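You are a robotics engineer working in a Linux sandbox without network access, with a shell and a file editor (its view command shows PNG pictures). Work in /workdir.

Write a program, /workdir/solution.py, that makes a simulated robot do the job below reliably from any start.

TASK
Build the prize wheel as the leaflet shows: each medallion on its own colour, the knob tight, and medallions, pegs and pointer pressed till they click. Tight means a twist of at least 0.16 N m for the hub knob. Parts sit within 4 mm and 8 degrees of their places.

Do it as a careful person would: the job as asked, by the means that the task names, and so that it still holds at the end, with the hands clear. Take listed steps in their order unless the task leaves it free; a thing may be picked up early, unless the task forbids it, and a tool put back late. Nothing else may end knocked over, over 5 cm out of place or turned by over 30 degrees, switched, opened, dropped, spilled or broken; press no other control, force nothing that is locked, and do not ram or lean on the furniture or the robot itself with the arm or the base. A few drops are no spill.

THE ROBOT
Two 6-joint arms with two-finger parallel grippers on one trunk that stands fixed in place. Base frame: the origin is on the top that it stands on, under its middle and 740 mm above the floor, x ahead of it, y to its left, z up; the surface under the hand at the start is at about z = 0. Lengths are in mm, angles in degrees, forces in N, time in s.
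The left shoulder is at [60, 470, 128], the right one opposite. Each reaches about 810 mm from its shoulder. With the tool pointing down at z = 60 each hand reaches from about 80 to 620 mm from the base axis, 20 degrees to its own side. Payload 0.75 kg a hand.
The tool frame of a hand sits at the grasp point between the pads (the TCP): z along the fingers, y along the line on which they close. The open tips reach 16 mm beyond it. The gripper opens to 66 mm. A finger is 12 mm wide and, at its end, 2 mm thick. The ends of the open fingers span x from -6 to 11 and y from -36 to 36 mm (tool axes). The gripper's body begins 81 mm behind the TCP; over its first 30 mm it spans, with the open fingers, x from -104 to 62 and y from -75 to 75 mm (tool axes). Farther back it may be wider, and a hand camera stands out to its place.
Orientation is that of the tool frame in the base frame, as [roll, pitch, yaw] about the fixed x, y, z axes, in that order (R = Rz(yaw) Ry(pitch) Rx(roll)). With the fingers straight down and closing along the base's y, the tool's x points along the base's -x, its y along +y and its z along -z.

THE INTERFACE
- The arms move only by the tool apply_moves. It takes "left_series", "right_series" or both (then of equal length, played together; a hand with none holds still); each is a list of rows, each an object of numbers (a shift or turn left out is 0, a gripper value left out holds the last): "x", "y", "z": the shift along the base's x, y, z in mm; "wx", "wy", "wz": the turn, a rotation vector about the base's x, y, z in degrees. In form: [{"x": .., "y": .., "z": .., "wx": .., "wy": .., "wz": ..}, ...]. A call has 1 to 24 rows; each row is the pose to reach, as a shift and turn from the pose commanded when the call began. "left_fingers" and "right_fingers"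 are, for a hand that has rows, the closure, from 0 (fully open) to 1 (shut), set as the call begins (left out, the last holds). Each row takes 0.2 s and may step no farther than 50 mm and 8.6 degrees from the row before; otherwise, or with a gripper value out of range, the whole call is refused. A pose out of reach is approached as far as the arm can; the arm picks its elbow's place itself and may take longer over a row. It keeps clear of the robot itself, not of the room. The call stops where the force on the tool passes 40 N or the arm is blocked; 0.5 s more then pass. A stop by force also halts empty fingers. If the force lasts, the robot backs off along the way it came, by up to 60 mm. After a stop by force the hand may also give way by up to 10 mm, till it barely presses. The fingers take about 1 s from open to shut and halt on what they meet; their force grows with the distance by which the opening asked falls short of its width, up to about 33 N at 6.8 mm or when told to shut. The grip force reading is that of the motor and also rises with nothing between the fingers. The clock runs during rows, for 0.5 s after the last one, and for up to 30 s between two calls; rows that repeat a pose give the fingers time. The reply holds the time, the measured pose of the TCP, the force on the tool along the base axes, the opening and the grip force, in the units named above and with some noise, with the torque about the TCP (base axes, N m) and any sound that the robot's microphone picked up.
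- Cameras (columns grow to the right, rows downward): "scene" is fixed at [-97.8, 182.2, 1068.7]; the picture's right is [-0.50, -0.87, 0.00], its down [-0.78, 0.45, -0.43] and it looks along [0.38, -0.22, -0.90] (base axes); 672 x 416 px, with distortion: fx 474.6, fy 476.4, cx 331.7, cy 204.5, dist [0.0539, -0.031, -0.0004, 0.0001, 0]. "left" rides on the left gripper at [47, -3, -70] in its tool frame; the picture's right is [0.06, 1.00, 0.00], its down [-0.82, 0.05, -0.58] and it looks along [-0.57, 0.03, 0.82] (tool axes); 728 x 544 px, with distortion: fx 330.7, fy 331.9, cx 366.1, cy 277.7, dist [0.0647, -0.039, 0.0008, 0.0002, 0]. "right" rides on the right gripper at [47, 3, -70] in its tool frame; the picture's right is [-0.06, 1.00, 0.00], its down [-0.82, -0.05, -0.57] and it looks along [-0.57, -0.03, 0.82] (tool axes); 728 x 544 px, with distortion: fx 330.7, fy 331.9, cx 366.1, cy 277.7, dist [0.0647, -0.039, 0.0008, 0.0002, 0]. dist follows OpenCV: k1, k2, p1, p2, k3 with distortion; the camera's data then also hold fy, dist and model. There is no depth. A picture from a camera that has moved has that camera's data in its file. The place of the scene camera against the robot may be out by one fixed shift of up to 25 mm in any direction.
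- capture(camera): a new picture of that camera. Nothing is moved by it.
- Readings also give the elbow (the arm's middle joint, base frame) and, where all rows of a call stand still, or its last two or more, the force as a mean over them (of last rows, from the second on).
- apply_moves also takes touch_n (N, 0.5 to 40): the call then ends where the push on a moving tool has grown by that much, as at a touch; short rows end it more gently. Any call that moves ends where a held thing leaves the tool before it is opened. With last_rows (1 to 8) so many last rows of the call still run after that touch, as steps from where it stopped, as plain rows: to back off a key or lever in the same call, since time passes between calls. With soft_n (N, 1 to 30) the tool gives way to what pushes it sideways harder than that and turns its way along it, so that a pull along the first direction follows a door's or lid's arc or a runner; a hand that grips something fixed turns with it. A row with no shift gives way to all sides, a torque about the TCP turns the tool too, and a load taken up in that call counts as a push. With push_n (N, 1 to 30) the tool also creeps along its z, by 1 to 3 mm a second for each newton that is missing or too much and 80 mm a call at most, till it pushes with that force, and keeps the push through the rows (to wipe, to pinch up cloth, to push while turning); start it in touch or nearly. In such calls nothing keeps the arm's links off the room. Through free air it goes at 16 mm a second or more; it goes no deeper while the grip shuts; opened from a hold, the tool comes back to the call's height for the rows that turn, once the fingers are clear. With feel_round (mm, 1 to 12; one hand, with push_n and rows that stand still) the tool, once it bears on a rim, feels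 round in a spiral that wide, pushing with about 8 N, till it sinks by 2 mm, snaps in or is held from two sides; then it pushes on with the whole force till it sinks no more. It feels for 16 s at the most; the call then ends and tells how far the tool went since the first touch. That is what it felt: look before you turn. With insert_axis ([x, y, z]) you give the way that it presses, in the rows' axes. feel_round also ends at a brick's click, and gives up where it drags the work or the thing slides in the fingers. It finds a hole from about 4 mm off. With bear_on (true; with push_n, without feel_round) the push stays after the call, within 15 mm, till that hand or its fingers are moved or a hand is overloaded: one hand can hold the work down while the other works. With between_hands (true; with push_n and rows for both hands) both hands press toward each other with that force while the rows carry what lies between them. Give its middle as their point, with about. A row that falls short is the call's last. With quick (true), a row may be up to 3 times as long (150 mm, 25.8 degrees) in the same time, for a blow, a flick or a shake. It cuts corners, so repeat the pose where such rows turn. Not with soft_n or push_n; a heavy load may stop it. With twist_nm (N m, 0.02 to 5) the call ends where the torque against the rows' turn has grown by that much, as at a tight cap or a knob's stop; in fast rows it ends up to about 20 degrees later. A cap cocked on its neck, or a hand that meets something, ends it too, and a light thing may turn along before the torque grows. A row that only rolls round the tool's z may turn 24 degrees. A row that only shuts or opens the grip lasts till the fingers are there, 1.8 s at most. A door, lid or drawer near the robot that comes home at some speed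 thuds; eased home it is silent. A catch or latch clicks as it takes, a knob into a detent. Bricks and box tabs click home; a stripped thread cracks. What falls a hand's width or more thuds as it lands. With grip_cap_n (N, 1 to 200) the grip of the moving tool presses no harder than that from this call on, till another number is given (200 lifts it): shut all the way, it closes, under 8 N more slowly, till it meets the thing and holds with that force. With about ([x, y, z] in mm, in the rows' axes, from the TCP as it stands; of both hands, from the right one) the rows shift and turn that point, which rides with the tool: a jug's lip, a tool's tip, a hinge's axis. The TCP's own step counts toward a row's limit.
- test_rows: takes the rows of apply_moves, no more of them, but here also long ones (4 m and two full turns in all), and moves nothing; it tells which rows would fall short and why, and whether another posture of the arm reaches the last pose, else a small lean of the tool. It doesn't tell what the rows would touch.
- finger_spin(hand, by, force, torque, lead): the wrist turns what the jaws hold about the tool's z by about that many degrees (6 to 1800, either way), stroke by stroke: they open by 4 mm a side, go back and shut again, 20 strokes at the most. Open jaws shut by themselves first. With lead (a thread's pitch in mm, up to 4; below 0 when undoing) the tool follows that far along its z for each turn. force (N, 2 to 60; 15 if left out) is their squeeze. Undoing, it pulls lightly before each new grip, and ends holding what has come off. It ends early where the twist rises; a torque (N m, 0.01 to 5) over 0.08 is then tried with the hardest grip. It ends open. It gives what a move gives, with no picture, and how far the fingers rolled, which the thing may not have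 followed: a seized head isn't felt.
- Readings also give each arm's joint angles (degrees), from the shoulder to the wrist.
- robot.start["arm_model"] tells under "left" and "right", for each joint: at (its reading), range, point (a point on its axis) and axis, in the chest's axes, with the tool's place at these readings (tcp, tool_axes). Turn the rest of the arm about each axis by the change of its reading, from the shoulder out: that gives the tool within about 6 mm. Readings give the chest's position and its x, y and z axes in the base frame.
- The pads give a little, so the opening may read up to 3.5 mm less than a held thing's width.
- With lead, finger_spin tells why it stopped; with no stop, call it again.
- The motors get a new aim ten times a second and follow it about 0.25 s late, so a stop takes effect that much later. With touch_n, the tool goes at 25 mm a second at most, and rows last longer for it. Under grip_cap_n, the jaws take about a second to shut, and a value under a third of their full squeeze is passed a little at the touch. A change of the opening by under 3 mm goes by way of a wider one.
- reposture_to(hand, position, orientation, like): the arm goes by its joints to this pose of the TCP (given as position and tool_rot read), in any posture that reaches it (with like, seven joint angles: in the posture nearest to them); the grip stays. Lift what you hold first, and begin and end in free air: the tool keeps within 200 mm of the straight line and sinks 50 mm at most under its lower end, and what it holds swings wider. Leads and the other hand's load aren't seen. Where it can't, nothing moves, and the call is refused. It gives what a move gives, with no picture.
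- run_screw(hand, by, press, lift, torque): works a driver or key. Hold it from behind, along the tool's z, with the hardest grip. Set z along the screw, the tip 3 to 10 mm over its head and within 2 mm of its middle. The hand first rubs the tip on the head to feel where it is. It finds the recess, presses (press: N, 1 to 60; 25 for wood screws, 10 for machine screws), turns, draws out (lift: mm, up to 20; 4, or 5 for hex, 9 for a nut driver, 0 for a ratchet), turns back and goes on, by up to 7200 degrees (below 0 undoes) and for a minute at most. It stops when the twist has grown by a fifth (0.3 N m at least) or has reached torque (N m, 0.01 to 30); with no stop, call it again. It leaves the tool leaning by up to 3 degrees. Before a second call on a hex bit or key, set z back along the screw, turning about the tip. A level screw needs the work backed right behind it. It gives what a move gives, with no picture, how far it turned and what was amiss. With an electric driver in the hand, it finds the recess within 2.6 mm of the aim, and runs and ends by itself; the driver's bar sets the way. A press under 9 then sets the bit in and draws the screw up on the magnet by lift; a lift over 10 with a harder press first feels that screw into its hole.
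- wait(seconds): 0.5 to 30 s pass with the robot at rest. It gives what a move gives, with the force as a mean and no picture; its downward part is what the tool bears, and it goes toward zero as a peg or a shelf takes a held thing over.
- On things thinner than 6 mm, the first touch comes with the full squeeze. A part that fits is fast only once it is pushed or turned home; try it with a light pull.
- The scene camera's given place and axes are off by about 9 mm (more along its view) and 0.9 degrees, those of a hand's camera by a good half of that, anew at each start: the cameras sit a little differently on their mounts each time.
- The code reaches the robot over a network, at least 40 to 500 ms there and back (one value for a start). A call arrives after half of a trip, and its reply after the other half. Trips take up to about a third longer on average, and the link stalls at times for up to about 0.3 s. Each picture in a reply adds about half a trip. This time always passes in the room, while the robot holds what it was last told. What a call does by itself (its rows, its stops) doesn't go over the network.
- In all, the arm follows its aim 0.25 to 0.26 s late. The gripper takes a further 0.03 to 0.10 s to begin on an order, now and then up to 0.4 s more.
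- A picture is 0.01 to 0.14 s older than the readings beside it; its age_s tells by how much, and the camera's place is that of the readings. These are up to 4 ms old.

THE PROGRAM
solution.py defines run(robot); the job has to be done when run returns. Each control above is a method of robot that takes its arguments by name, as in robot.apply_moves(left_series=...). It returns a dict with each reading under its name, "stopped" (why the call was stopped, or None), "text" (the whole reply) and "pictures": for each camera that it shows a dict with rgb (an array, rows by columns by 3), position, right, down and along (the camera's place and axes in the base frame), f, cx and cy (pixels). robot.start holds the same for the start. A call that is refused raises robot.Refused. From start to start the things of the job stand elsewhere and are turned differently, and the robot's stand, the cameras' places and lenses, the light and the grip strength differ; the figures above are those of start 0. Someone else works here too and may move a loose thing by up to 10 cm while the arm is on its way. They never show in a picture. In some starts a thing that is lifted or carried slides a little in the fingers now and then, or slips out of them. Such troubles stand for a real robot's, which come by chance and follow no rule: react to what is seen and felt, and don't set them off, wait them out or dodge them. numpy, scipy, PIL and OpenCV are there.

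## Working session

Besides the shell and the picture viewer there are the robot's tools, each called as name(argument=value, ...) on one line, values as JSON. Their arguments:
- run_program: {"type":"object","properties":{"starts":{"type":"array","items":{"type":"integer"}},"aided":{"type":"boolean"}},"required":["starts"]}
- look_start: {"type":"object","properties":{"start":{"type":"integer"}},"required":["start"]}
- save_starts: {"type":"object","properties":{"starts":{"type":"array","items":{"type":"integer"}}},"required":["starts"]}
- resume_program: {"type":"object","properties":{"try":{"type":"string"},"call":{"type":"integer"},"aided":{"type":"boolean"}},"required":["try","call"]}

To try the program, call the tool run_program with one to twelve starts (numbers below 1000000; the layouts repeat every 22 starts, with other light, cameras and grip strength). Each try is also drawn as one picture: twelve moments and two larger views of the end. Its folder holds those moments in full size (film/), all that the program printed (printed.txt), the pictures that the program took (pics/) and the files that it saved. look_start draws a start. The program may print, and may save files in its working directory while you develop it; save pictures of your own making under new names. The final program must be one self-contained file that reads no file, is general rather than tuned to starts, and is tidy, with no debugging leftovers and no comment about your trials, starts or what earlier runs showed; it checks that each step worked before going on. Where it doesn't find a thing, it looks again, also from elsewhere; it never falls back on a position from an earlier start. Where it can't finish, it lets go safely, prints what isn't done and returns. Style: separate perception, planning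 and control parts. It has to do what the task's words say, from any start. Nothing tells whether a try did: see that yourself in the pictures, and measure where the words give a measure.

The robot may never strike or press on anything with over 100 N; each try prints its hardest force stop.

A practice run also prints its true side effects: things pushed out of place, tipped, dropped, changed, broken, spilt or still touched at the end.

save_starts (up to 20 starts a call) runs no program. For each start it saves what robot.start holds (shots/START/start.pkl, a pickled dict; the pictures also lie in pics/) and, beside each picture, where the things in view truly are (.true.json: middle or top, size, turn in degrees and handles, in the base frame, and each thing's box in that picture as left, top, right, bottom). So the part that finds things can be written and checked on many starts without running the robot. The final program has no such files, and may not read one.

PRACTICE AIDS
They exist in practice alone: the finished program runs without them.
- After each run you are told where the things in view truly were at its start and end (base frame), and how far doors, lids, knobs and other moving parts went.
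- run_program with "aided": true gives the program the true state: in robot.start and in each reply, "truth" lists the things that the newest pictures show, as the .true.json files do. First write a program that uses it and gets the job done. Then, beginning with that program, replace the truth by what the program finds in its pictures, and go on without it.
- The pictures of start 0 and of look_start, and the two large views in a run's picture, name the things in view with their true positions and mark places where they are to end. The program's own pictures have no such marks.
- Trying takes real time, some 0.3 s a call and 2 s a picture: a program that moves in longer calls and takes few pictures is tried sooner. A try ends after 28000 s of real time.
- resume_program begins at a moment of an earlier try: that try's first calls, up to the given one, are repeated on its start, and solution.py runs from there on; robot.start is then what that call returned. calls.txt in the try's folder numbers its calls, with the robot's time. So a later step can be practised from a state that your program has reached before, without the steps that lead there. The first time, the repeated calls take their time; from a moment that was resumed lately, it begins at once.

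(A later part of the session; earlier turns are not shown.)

View /workdir/out/m0.png

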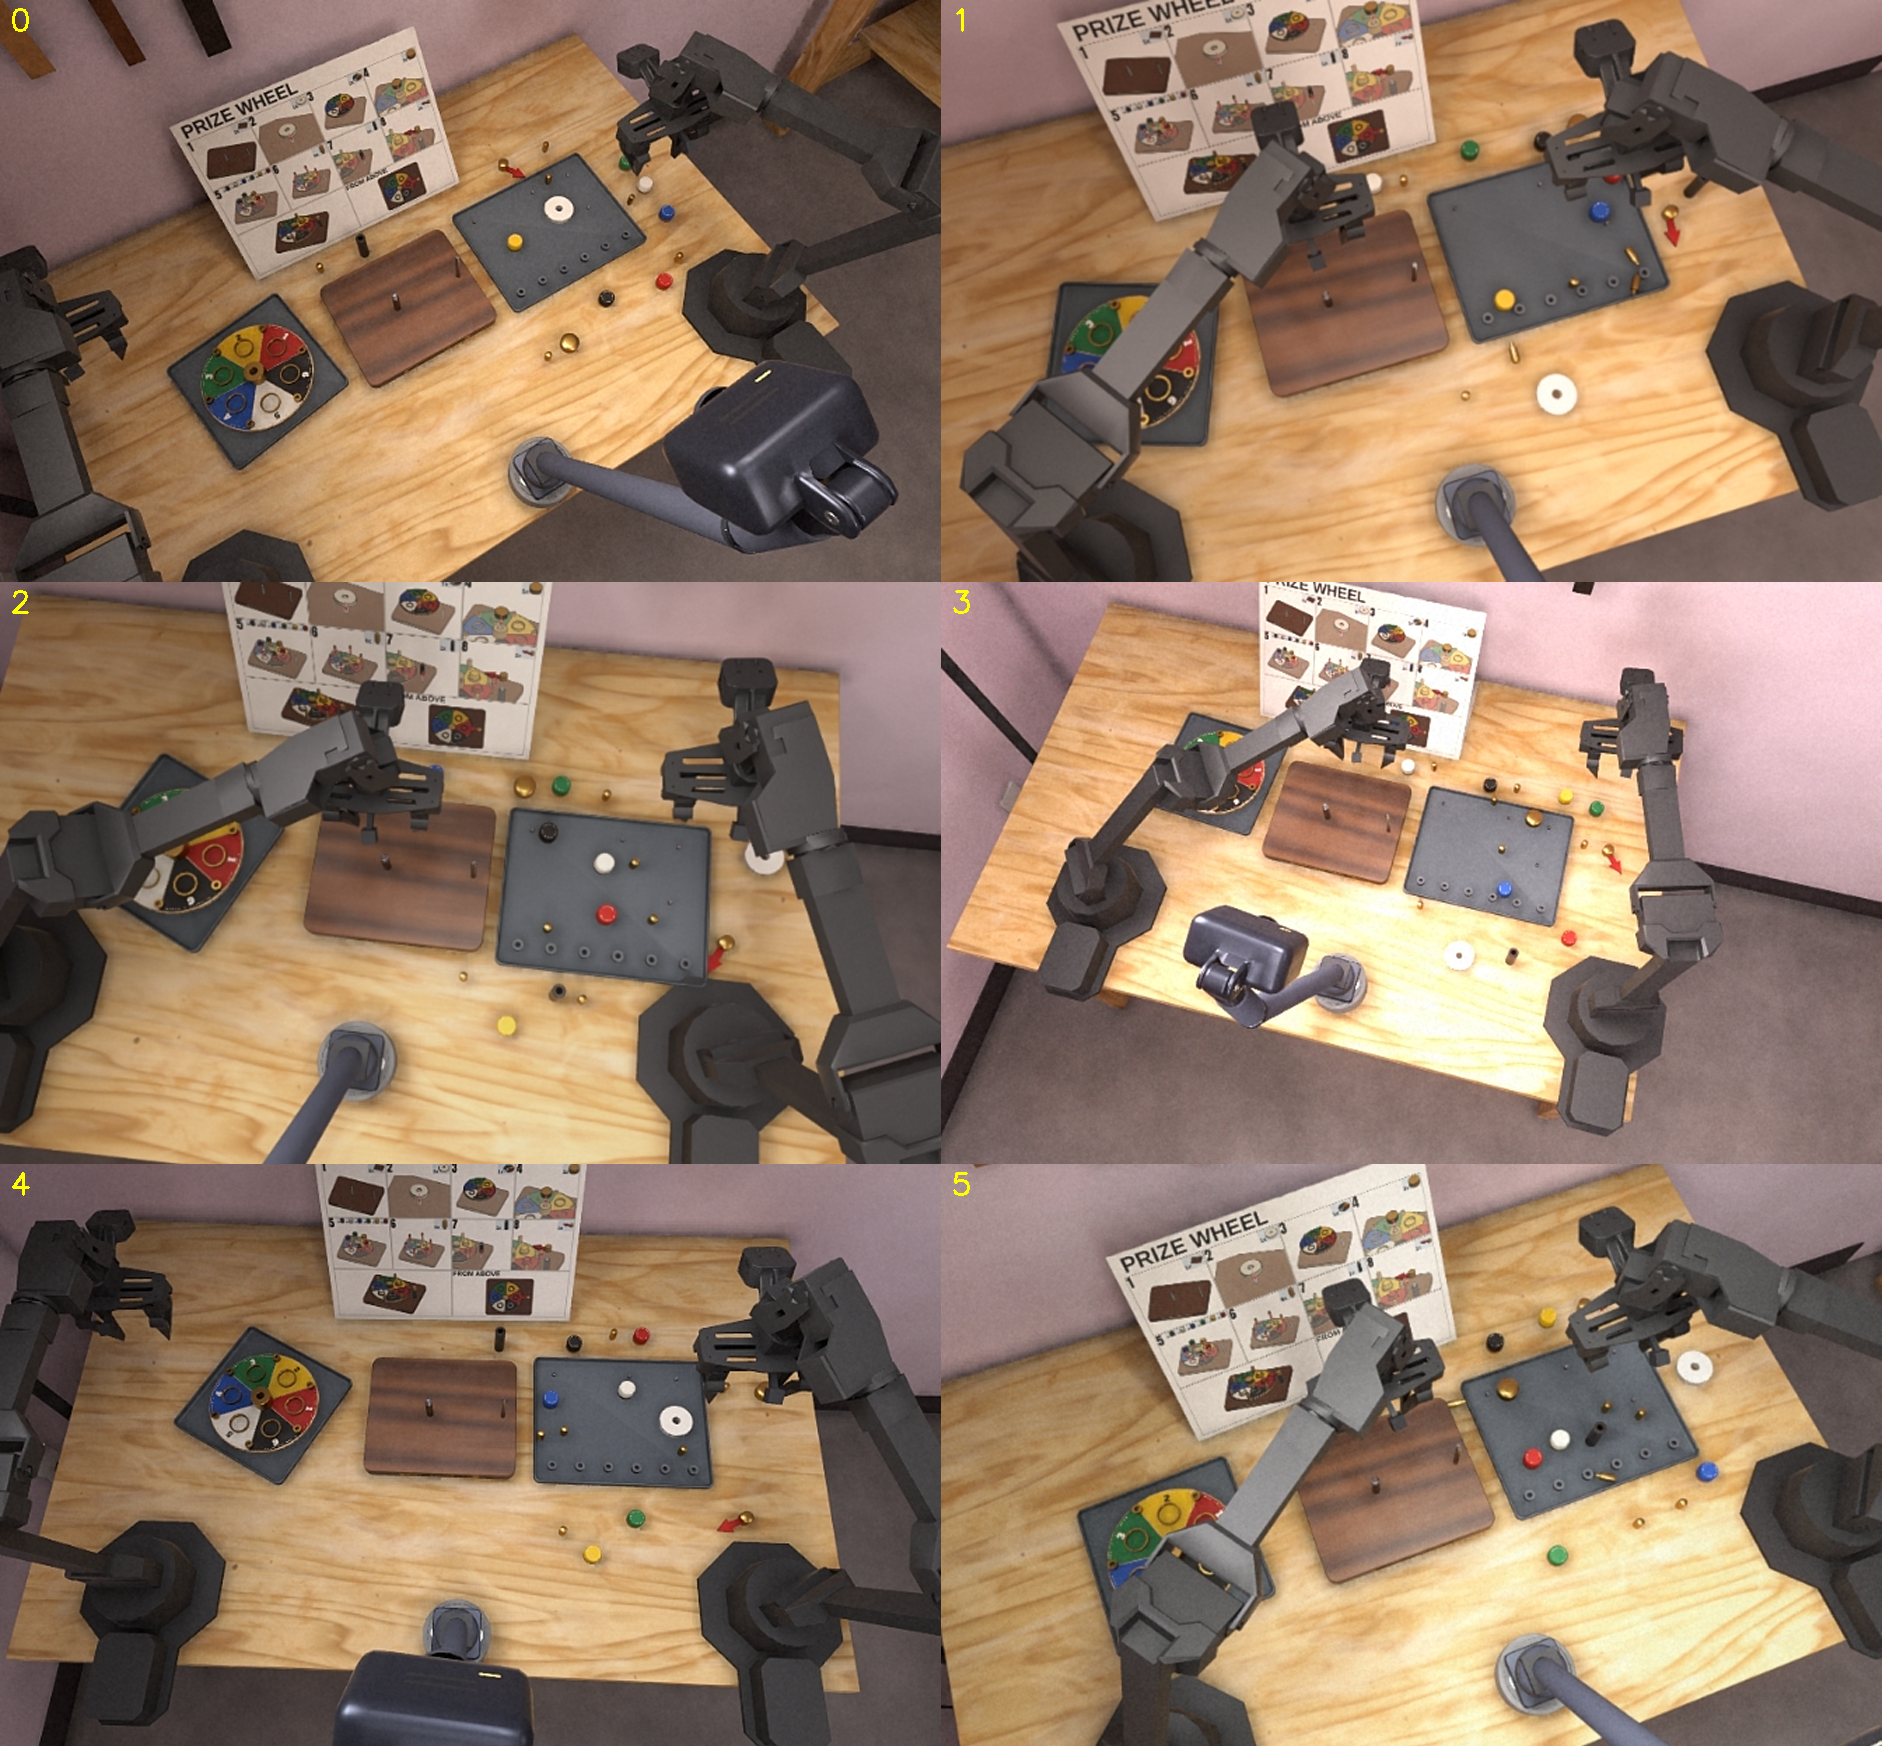

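View /workdir/out/m1.png

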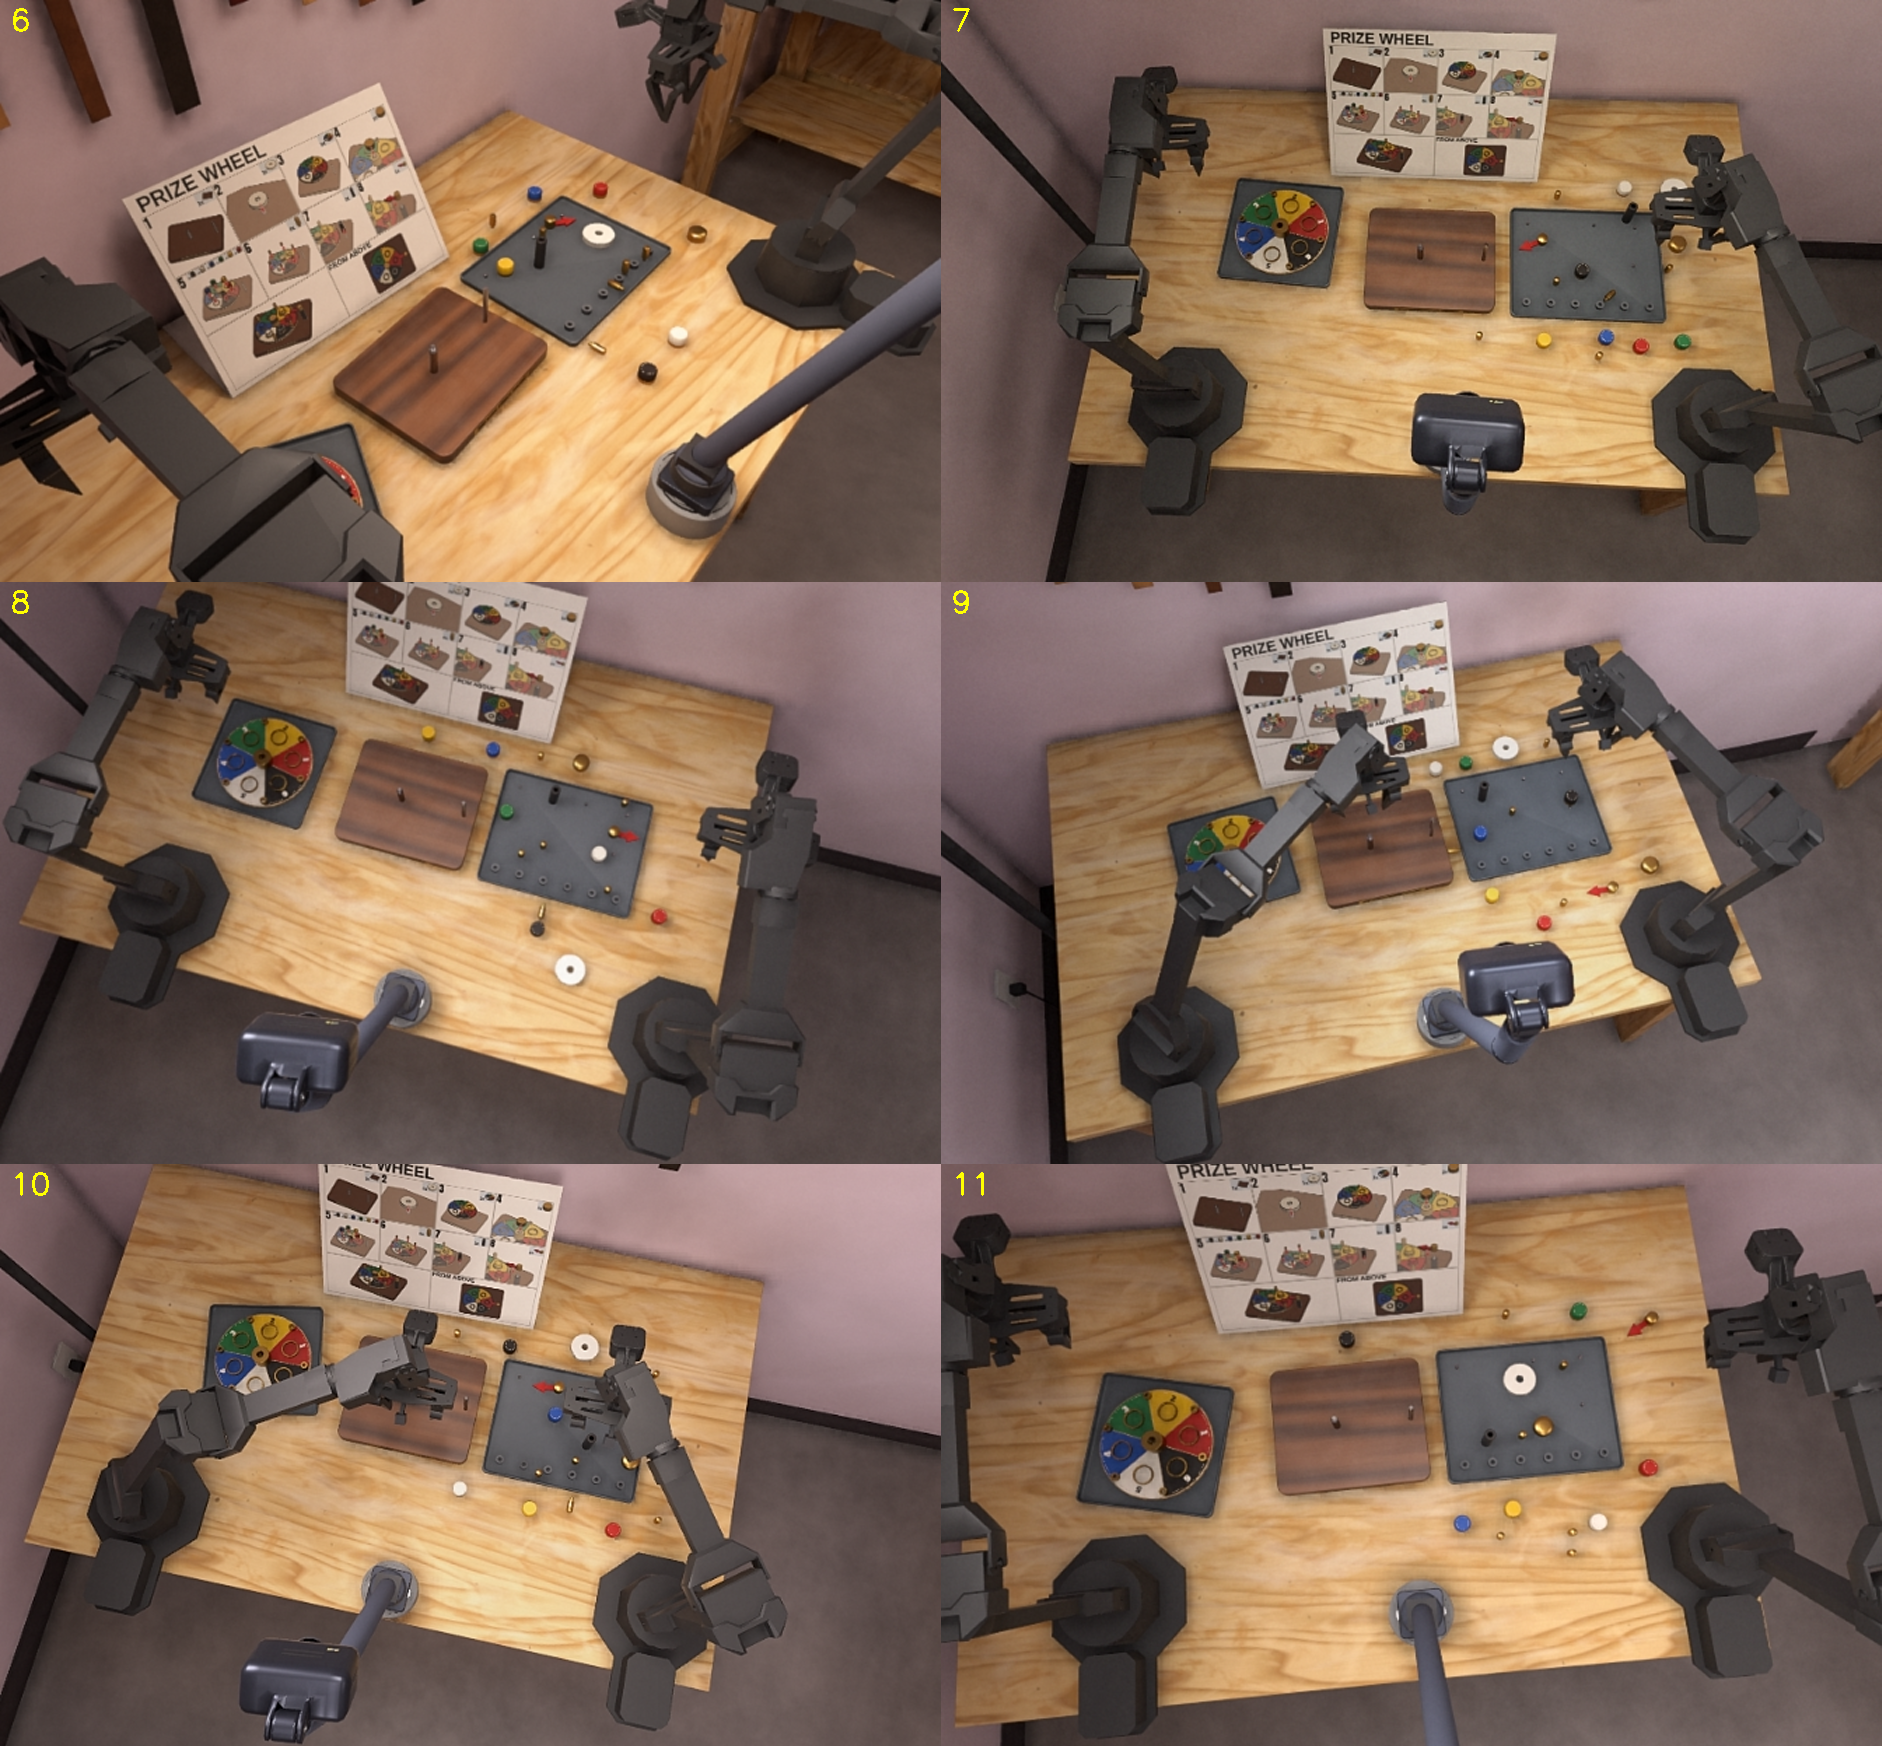

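View /workdir/out/m2.png

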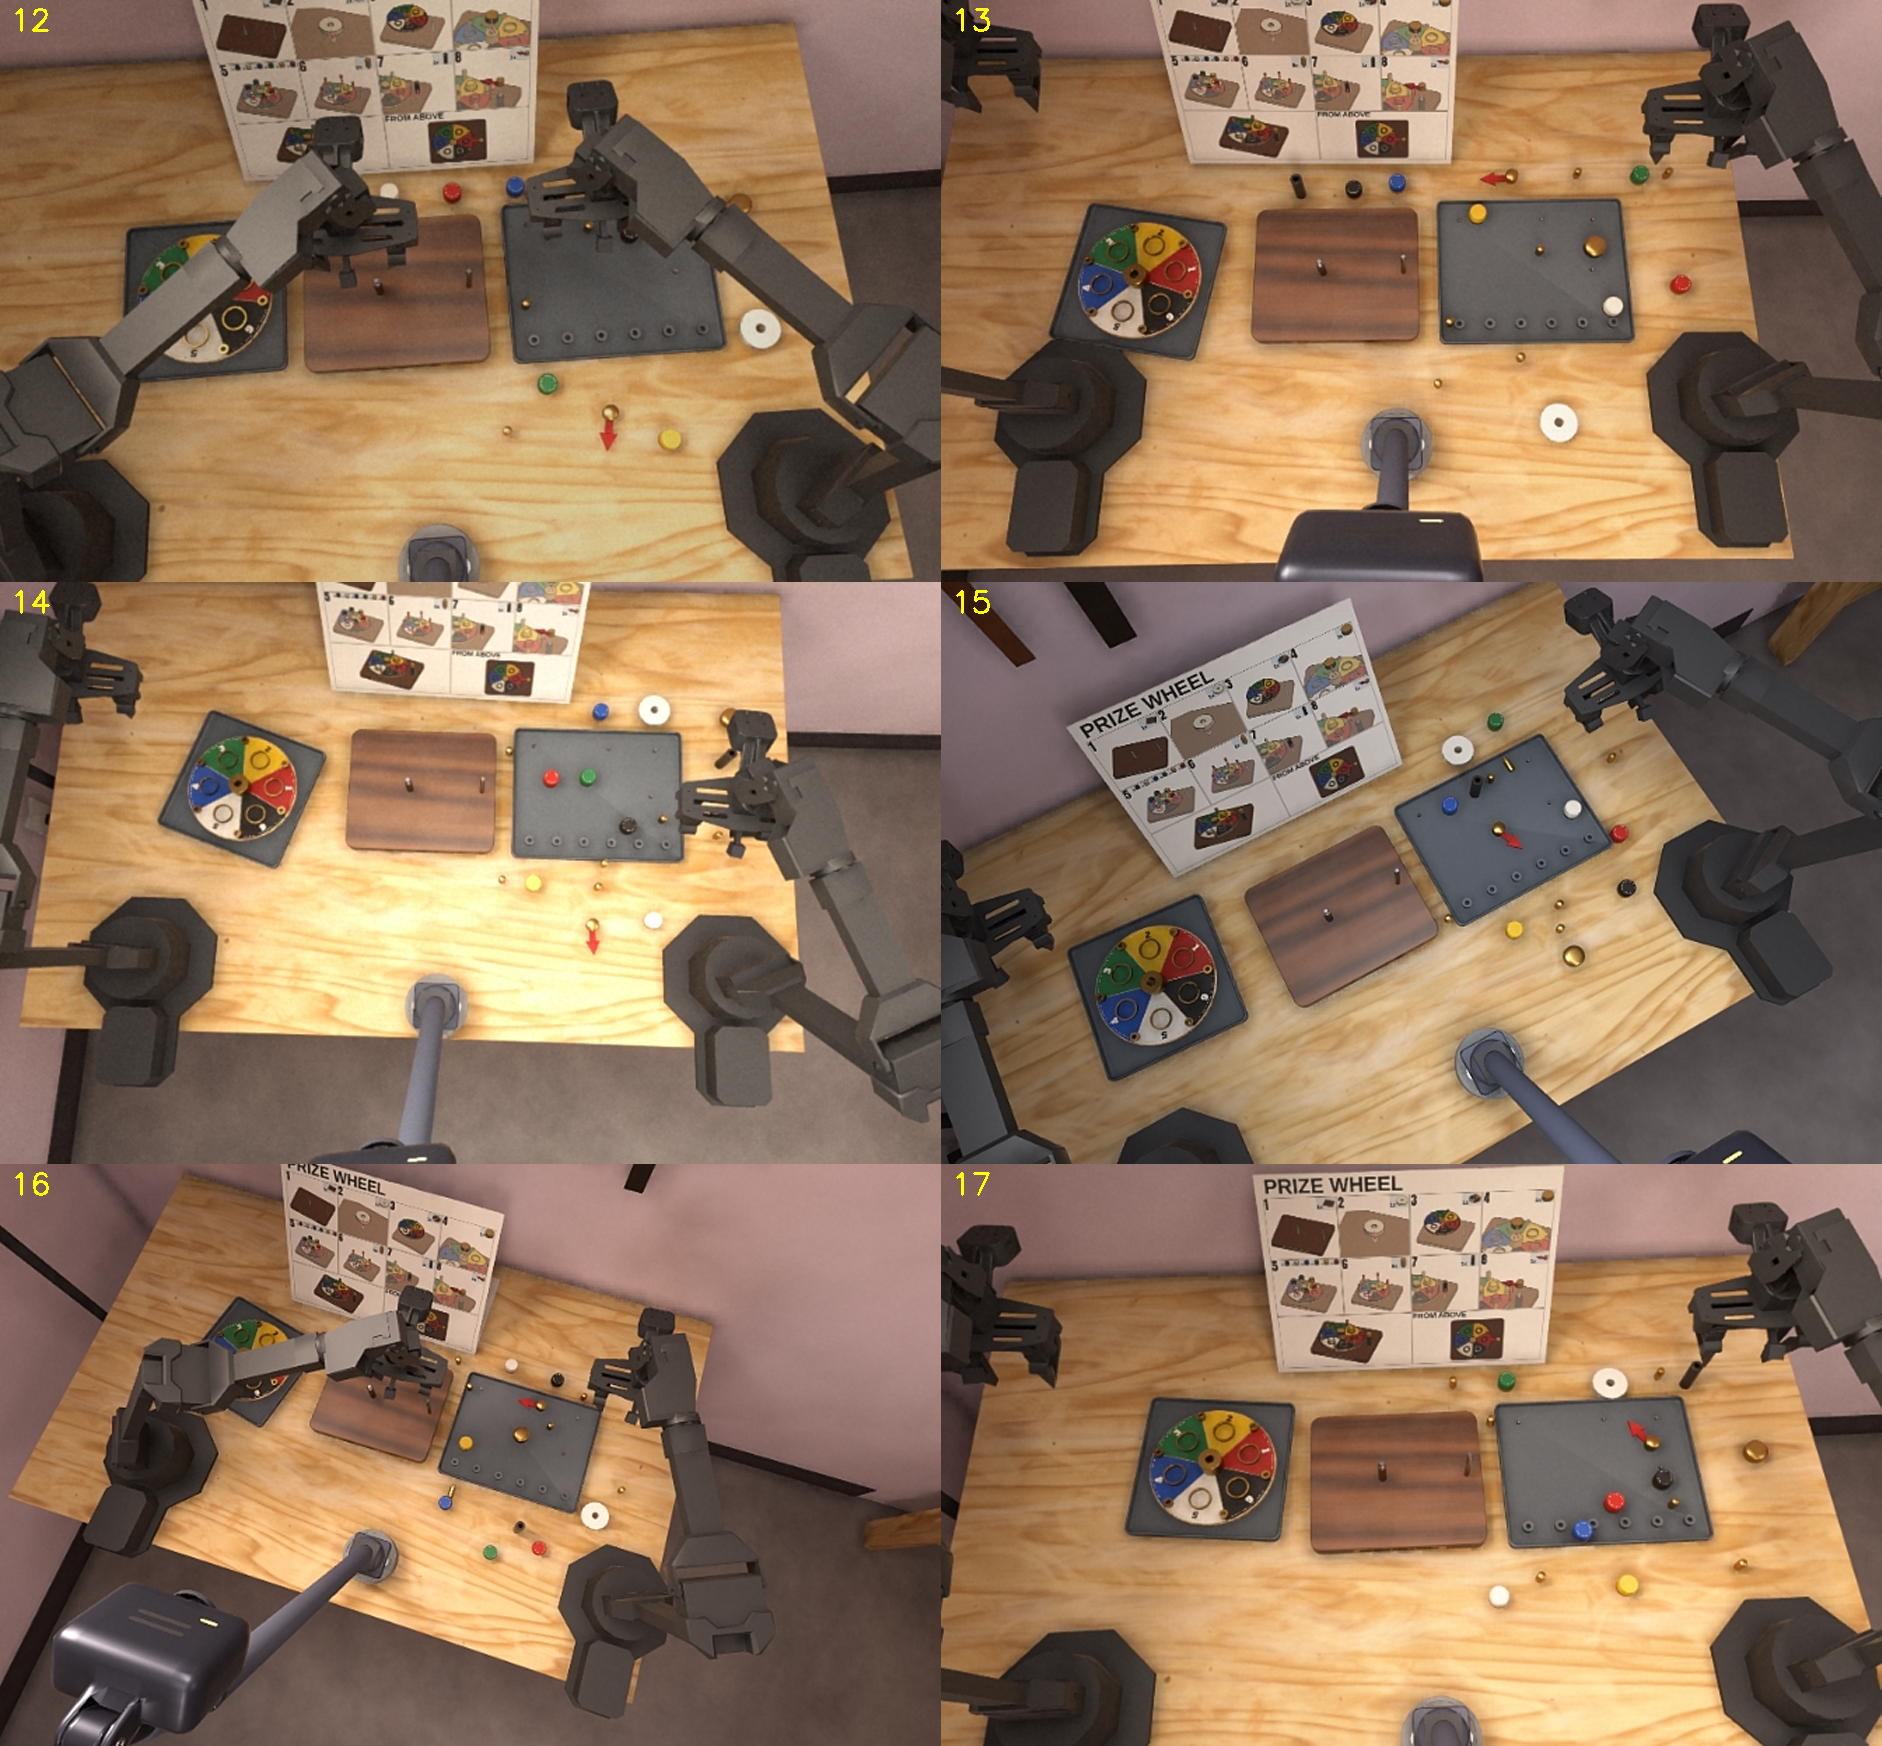

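View /workdir/out/m3.png

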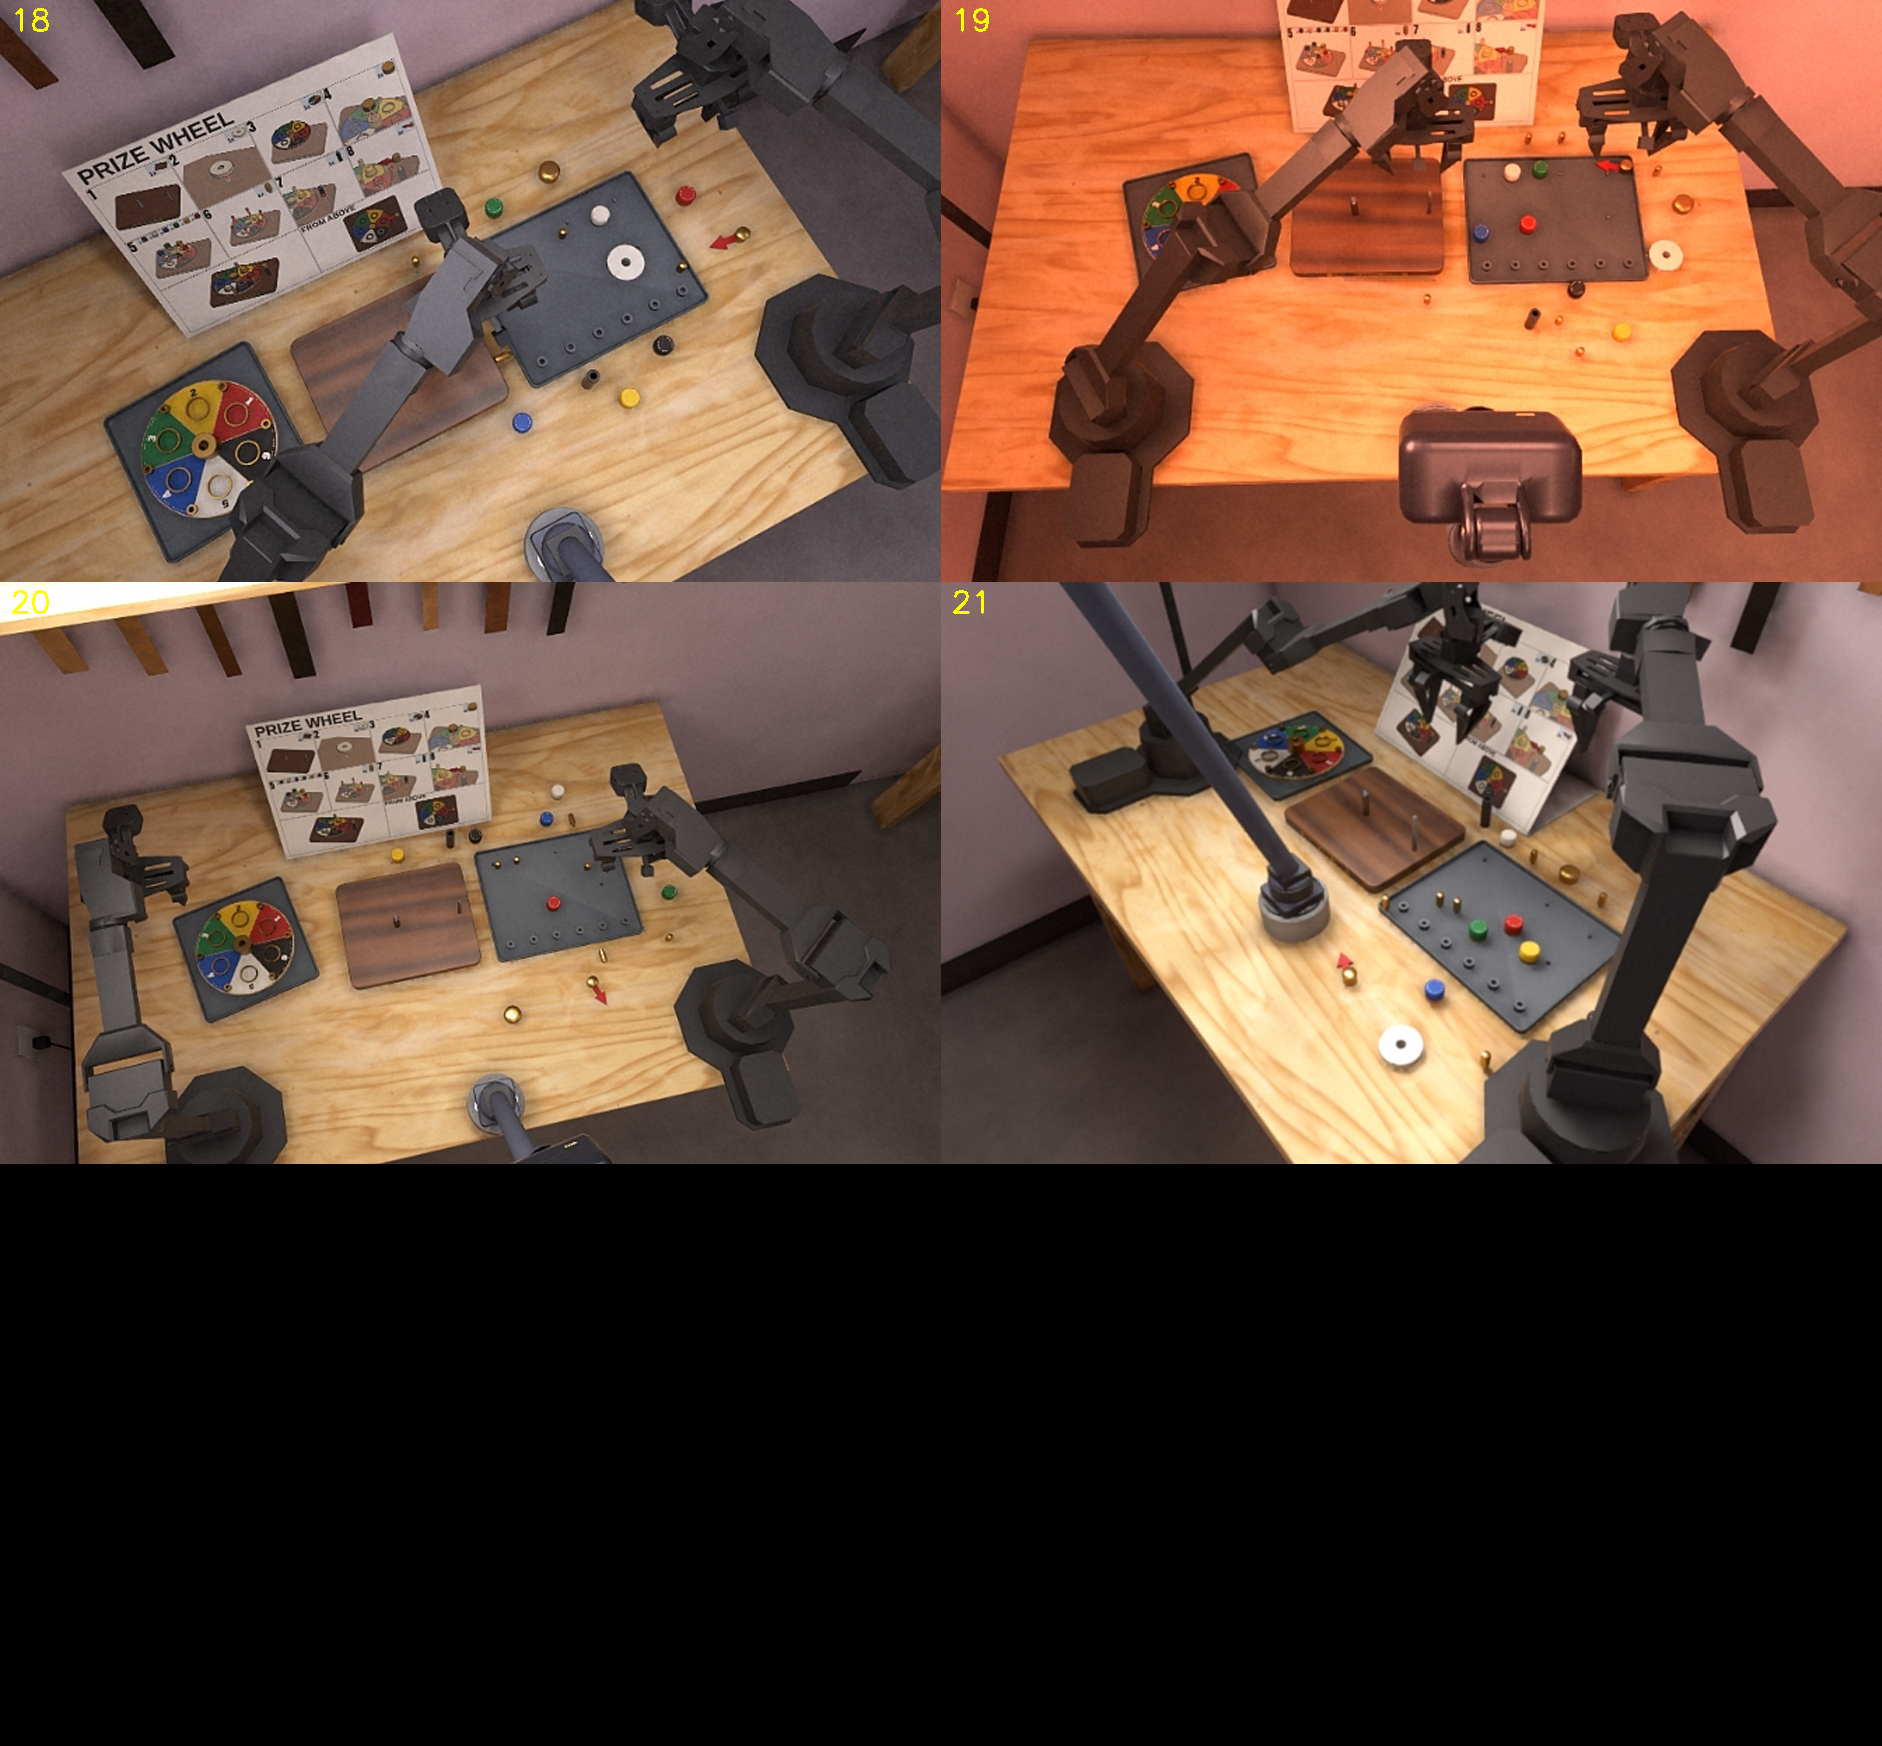

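```bash
cd /workdir; python3 -c "
import json,pickle
for s in range(22):
    seen=set()
    print('==',s)
    for c in ('scene','left','right'):
      for t in json.load(open(f'shots/{s}/pics/000_{c}.true.json'))['things']:
        k=(t['name'],tuple(t['centre']))
        if k in seen: continue
        seen.add(k)
        if t['tilt'] or c!='scene' or t['centre'][0]<140 or t['centre'][0]>515: print('  ',c,t['name'],t['centre'],t['size'],t['yaw'],t['tilt'])
"
```

```text
== 0
   scene brass peg [516.0, -355.0, 15.0] [12.0, 12.0, 30.0] -59.0 0
== 1
   scene nylon bearing [103.0, -151.0, 6.0] [54.0, 54.0, 12.0] -12.0 0
   scene brass peg [135.0, -32.0, 15.0] [12.0, 12.0, 30.0] 103.0 0
   scene brass peg [255.0, -319.0, 10.0] [12.0, 12.0, 30.0] 104.0 90
   scene brass peg [215.0, -307.0, 10.0] [12.0, 12.0, 30.0] -123.0 90
== 2
   scene long spacer [116.0, -252.0, 29.0] [18.0, 18.0, 58.0] -9.0 0
   scene yellow medallion [67.0, -190.0, 11.0] [27.0, 27.0, 21.0] -25.0 0
   scene brass peg [125.0, -125.0, 15.0] [12.0, 12.0, 30.0] 129.0 0
== 3
   scene nylon bearing [104.0, -197.0, 6.0] [54.0, 54.0, 12.0] -117.0 0
   scene long spacer [120.0, -289.0, 29.0] [18.0, 18.0, 58.0] 77.0 0
== 4
   scene red medallion [525.0, -303.0, 11.0] [27.0, 27.0, 21.0] 142.0 0
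   scene yellow medallion [132.0, -207.0, 11.0] [27.0, 27.0, 21.0] -17.0 0
   scene brass peg [523.0, -253.0, 15.0] [12.0, 12.0, 30.0] -77.0 0
== 5
   scene green medallion [134.0, -96.0, 11.0] [27.0, 27.0, 21.0] -98.0 0
   scene brass peg [136.0, -221.0, 15.0] [12.0, 12.0, 30.0] 109.0 0
   scene brass peg [216.0, -210.0, 10.0] [12.0, 12.0, 30.0] 149.0 90
== 6
   scene blue medallion [516.0, -374.0, 11.0] [27.0, 27.0, 21.0] 68.0 0
   scene brass peg [272.0, -266.0, 10.0] [12.0, 12.0, 30.0] -89.0 90
   scene brass peg [521.0, -259.0, 15.0] [12.0, 12.0, 30.0] 156.0 0
== 7
   scene nylon bearing [529.0, -441.0, 6.0] [54.0, 54.0, 12.0] 155.0 0
   scene white medallion [529.0, -342.0, 11.0] [27.0, 27.0, 21.0] 79.0 0
== 8
   scene nylon bearing [131.0, -274.0, 6.0] [54.0, 54.0, 12.0] -103.0 0
   scene hub knob [526.0, -202.0, 9.0] [32.0, 32.0, 18.0] -43.0 0
== 9
   scene nylon bearing [525.0, -264.0, 6.0] [54.0, 54.0, 12.0] -80.0 0
   scene red medallion [135.0, -229.0, 11.0] [27.0, 27.0, 21.0] 104.0 0
   scene brass peg [321.0, -100.0, 7.0] [12.0, 12.0, 30.0] 174.0 76
   scene brass peg [516.0, -37.0, 15.0] [12.0, 12.0, 30.0] -102.0 0
   scene brass peg [524.0, -406.0, 15.0] [12.0, 12.0, 30.0] 13.0 0
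== 10
   scene nylon bearing [533.0, -263.0, 6.0] [54.0, 54.0, 12.0] 130.0 0
   scene brass peg [222.0, -291.0, 6.0] [12.0, 12.0, 30.0] 90.0 90
== 11
   scene blue medallion [132.0, -80.0, 11.0] [27.0, 27.0, 21.0] 137.0 0
   scene white medallion [115.0, -298.0, 11.0] [27.0, 27.0, 21.0] 50.0 0
   scene brass peg [107.0, -139.0, 15.0] [12.0, 12.0, 30.0] -100.0 0
   scene brass peg [103.0, -254.0, 15.0] [12.0, 12.0, 30.0] 159.0 0
   scene brass peg [70.0, -248.0, 15.0] [12.0, 12.0, 30.0] -151.0 0
== 12
   scene yellow medallion [134.0, -310.0, 11.0] [27.0, 27.0, 21.0] -140.0 0
   scene brass peg [524.0, -237.0, 15.0] [12.0, 12.0, 30.0] -166.0 0
== 13
   scene nylon bearing [31.0, -233.0, 6.0] [54.0, 54.0, 12.0] 132.0 0
   scene brass peg [125.0, -183.0, 15.0] [12.0, 12.0, 30.0] 86.0 0
   scene brass peg [88.0, -60.0, 15.0] [12.0, 12.0, 30.0] -56.0 0
== 14
   scene nylon bearing [517.0, -359.0, 6.0] [54.0, 54.0, 12.0] -107.0 0
== 15
   scene hub knob [75.0, -199.0, 9.0] [32.0, 32.0, 18.0] -32.0 0
   scene black medallion [127.0, -331.0, 11.0] [27.0, 27.0, 21.0] 69.0 0
   scene brass peg [122.0, -201.0, 15.0] [12.0, 12.0, 30.0] 18.0 0
   scene brass peg [404.0, -276.0, 10.0] [12.0, 12.0, 30.0] -90.0 90
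== 16
   scene long spacer [137.0, -254.0, 29.0] [18.0, 18.0, 58.0] -46.0 0
   scene red medallion [113.0, -304.0, 11.0] [27.0, 27.0, 21.0] -3.0 0
   scene green medallion [77.0, -215.0, 11.0] [27.0, 27.0, 21.0] 175.0 0
   scene brass peg [171.0, -107.0, 6.0] [12.0, 12.0, 30.0] 89.0 90
== 17
   scene green medallion [516.0, -138.0, 11.0] [27.0, 27.0, 21.0] -52.0 0
== 18
   scene yellow medallion [129.0, -178.0, 11.0] [27.0, 27.0, 21.0] 172.0 0
   scene brass peg [328.0, -87.0, 10.0] [12.0, 12.0, 30.0] 0.0 90
   scene brass peg [259.0, -50.0, 8.0] [12.0, 12.0, 30.0] 118.0 75
== 19
   scene brass peg [129.0, -228.0, 15.0] [12.0, 12.0, 30.0] -122.0 0
== 20
   scene blue medallion [518.0, -229.0, 11.0] [27.0, 27.0, 21.0] 136.0 0
   scene white medallion [573.0, -267.0, 11.0] [27.0, 27.0, 21.0] 22.0 0
   scene brass peg [222.0, -264.0, 6.0] [12.0, 12.0, 30.0] 90.0 90
== 21
   scene nylon bearing [-25.0, -268.0, 6.0] [54.0, 54.0, 12.0] -136.0 0
   scene blue medallion [59.0, -237.0, 11.0] [27.0, 27.0, 21.0] 6.0 0
   scene brass peg [107.0, -79.0, 19.0] [12.0, 12.0, 30.0] 3.0 0
   scene brass peg [36.0, -352.0, 15.0] [12.0, 12.0, 30.0] 39.0 0
```

```bash
cd /workdir; cat > dev/lib0.py <<'E'
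import numpy as np, cv2, time, pickle
from scipy.spatial.transform import Rotation as Rot
def rpy(a): return Rot.from_euler('xyz',a,degrees=True).as_matrix()
def rv(v): return Rot.from_rotvec(np.array(v,float),degrees=True).as_matrix()
def torv(R): return Rot.from_matrix(R).as_rotvec(degrees=True)
DOWN=np.diag([-1.,1,-1])
def down(yaw=0,pitch=0): return rv([0,0,yaw])@rv([0,pitch,0])@DOWN
class Arm:
    def __init__(s,robot,side):
        s.robot=robot; s.side=side; s.take(robot.start); s.cp=s.p.copy(); s.cR=s.R.copy()
    def take(s,r):
        s.r=r; s.p=np.array(r[s.side+'_position']); s.R=rpy(r[s.side+'_tool_rot']); s.q=r[s.side+'_joint angles']; s.f=np.array(r[s.side+'_wrist_force']); s.open=r[s.side+'_opening']
    def go(s,p=None,R=None,step=40,rstep=8,hold=0,fingers=None,**kw):
        p=s.cp if p is None else np.array(p,float); R=s.cR if R is None else R
        while True:
            d=p-s.cp; w=torv(R@s.cR.T)
            n=max(1,int(np.ceil(max(np.linalg.norm(d)/step,np.linalg.norm(w)/rstep))))
            m=min(n,24-hold)
            rows=[dict(zip(['x','y','z','wx','wy','wz'],map(float,np.r_[d,w]*(i+1)/n))) for i in range(m)]
            rows+= [rows[-1]]*hold
            a={s.side+'_series':rows}
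            if fingers is not None: a[s.side+'_fingers']=fingers
            t=time.time()
            r=s.robot.apply_moves(**a,**kw); s.take(r); s.dt=time.time()-t
            s.cp=s.cp+d*m/n; s.cR=rv(w*m/n)@s.cR
            print(s.side,'t',r['clock'],'dt %.1f'%s.dt,'cmd',s.cp.round(1),'err',(s.p-s.cp).round(1),torv(s.R@s.cR.T).round(1),'f',s.f,'open',s.open,r['stopped'],list(r['pictures']))
            if r['stopped']:
                print(r['text']); s.cp=s.p.copy(); s.cR=s.R.copy(); return r
            if m==n: return r
    def pic(s):
        t=time.time()
        r=s.robot.capture(camera=s.side); print('pic dt',time.time()-t); return r
E
cat dev/lib0.py - > solution.py <<'E'
def run(robot):
    print([a for a in dir(robot) if not a.startswith('_')])
    L=Arm(robot,'left'); Rr=Arm(robot,'right')
    r=L.go([373,316,120],down(0)); print(r['text']); print(r.keys()); r=L.pic(); print(r['text']); print(r.keys())
    L.go([330,316,110],down(0,30)); L.pic()
    L.go([373,316,60],down(0)); L.pic()
    L.go([330,316,250],down(0))
    L.go([450,130,250],down(0,-25)); L.pic()
    L.go([450,-40,250],down(0,-25)); L.pic()
    L.go([470,-40,170],down(0,-15)); L.pic()
    L.go([470,130,170],down(0,-15)); L.pic()
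    L.go([320,40,130],down(-45,0)); L.pic()
    L.go([330,400,250],down(0))
    Rr.go([358,-40,130],down(60,0)); Rr.pic()
    Rr.go([330,-120,90],down(60,-40)); Rr.pic()
    Rr.go([330,-200,130],down(30,0))
    Rr.go([386,-299,60],down(30,0)); Rr.pic()
    Rr.go([448,-316,60],down(30,0)); Rr.pic()
    Rr.go([470,-290,60],down(30,-20)); Rr.pic()
    Rr.go([300,-299,120],down(30,0))
    Rr.go([156,-175,60],down(80,0)); Rr.pic()
    Rr.go([160,-205,45],down(80,-40)); Rr.pic()
    Rr.go([160,-205,100],down(80,0))
    Rr.go([190,-277,55],down(60,0)); r=Rr.pic(); print(r.get('truth'))
E
```

```text
(no output)
```

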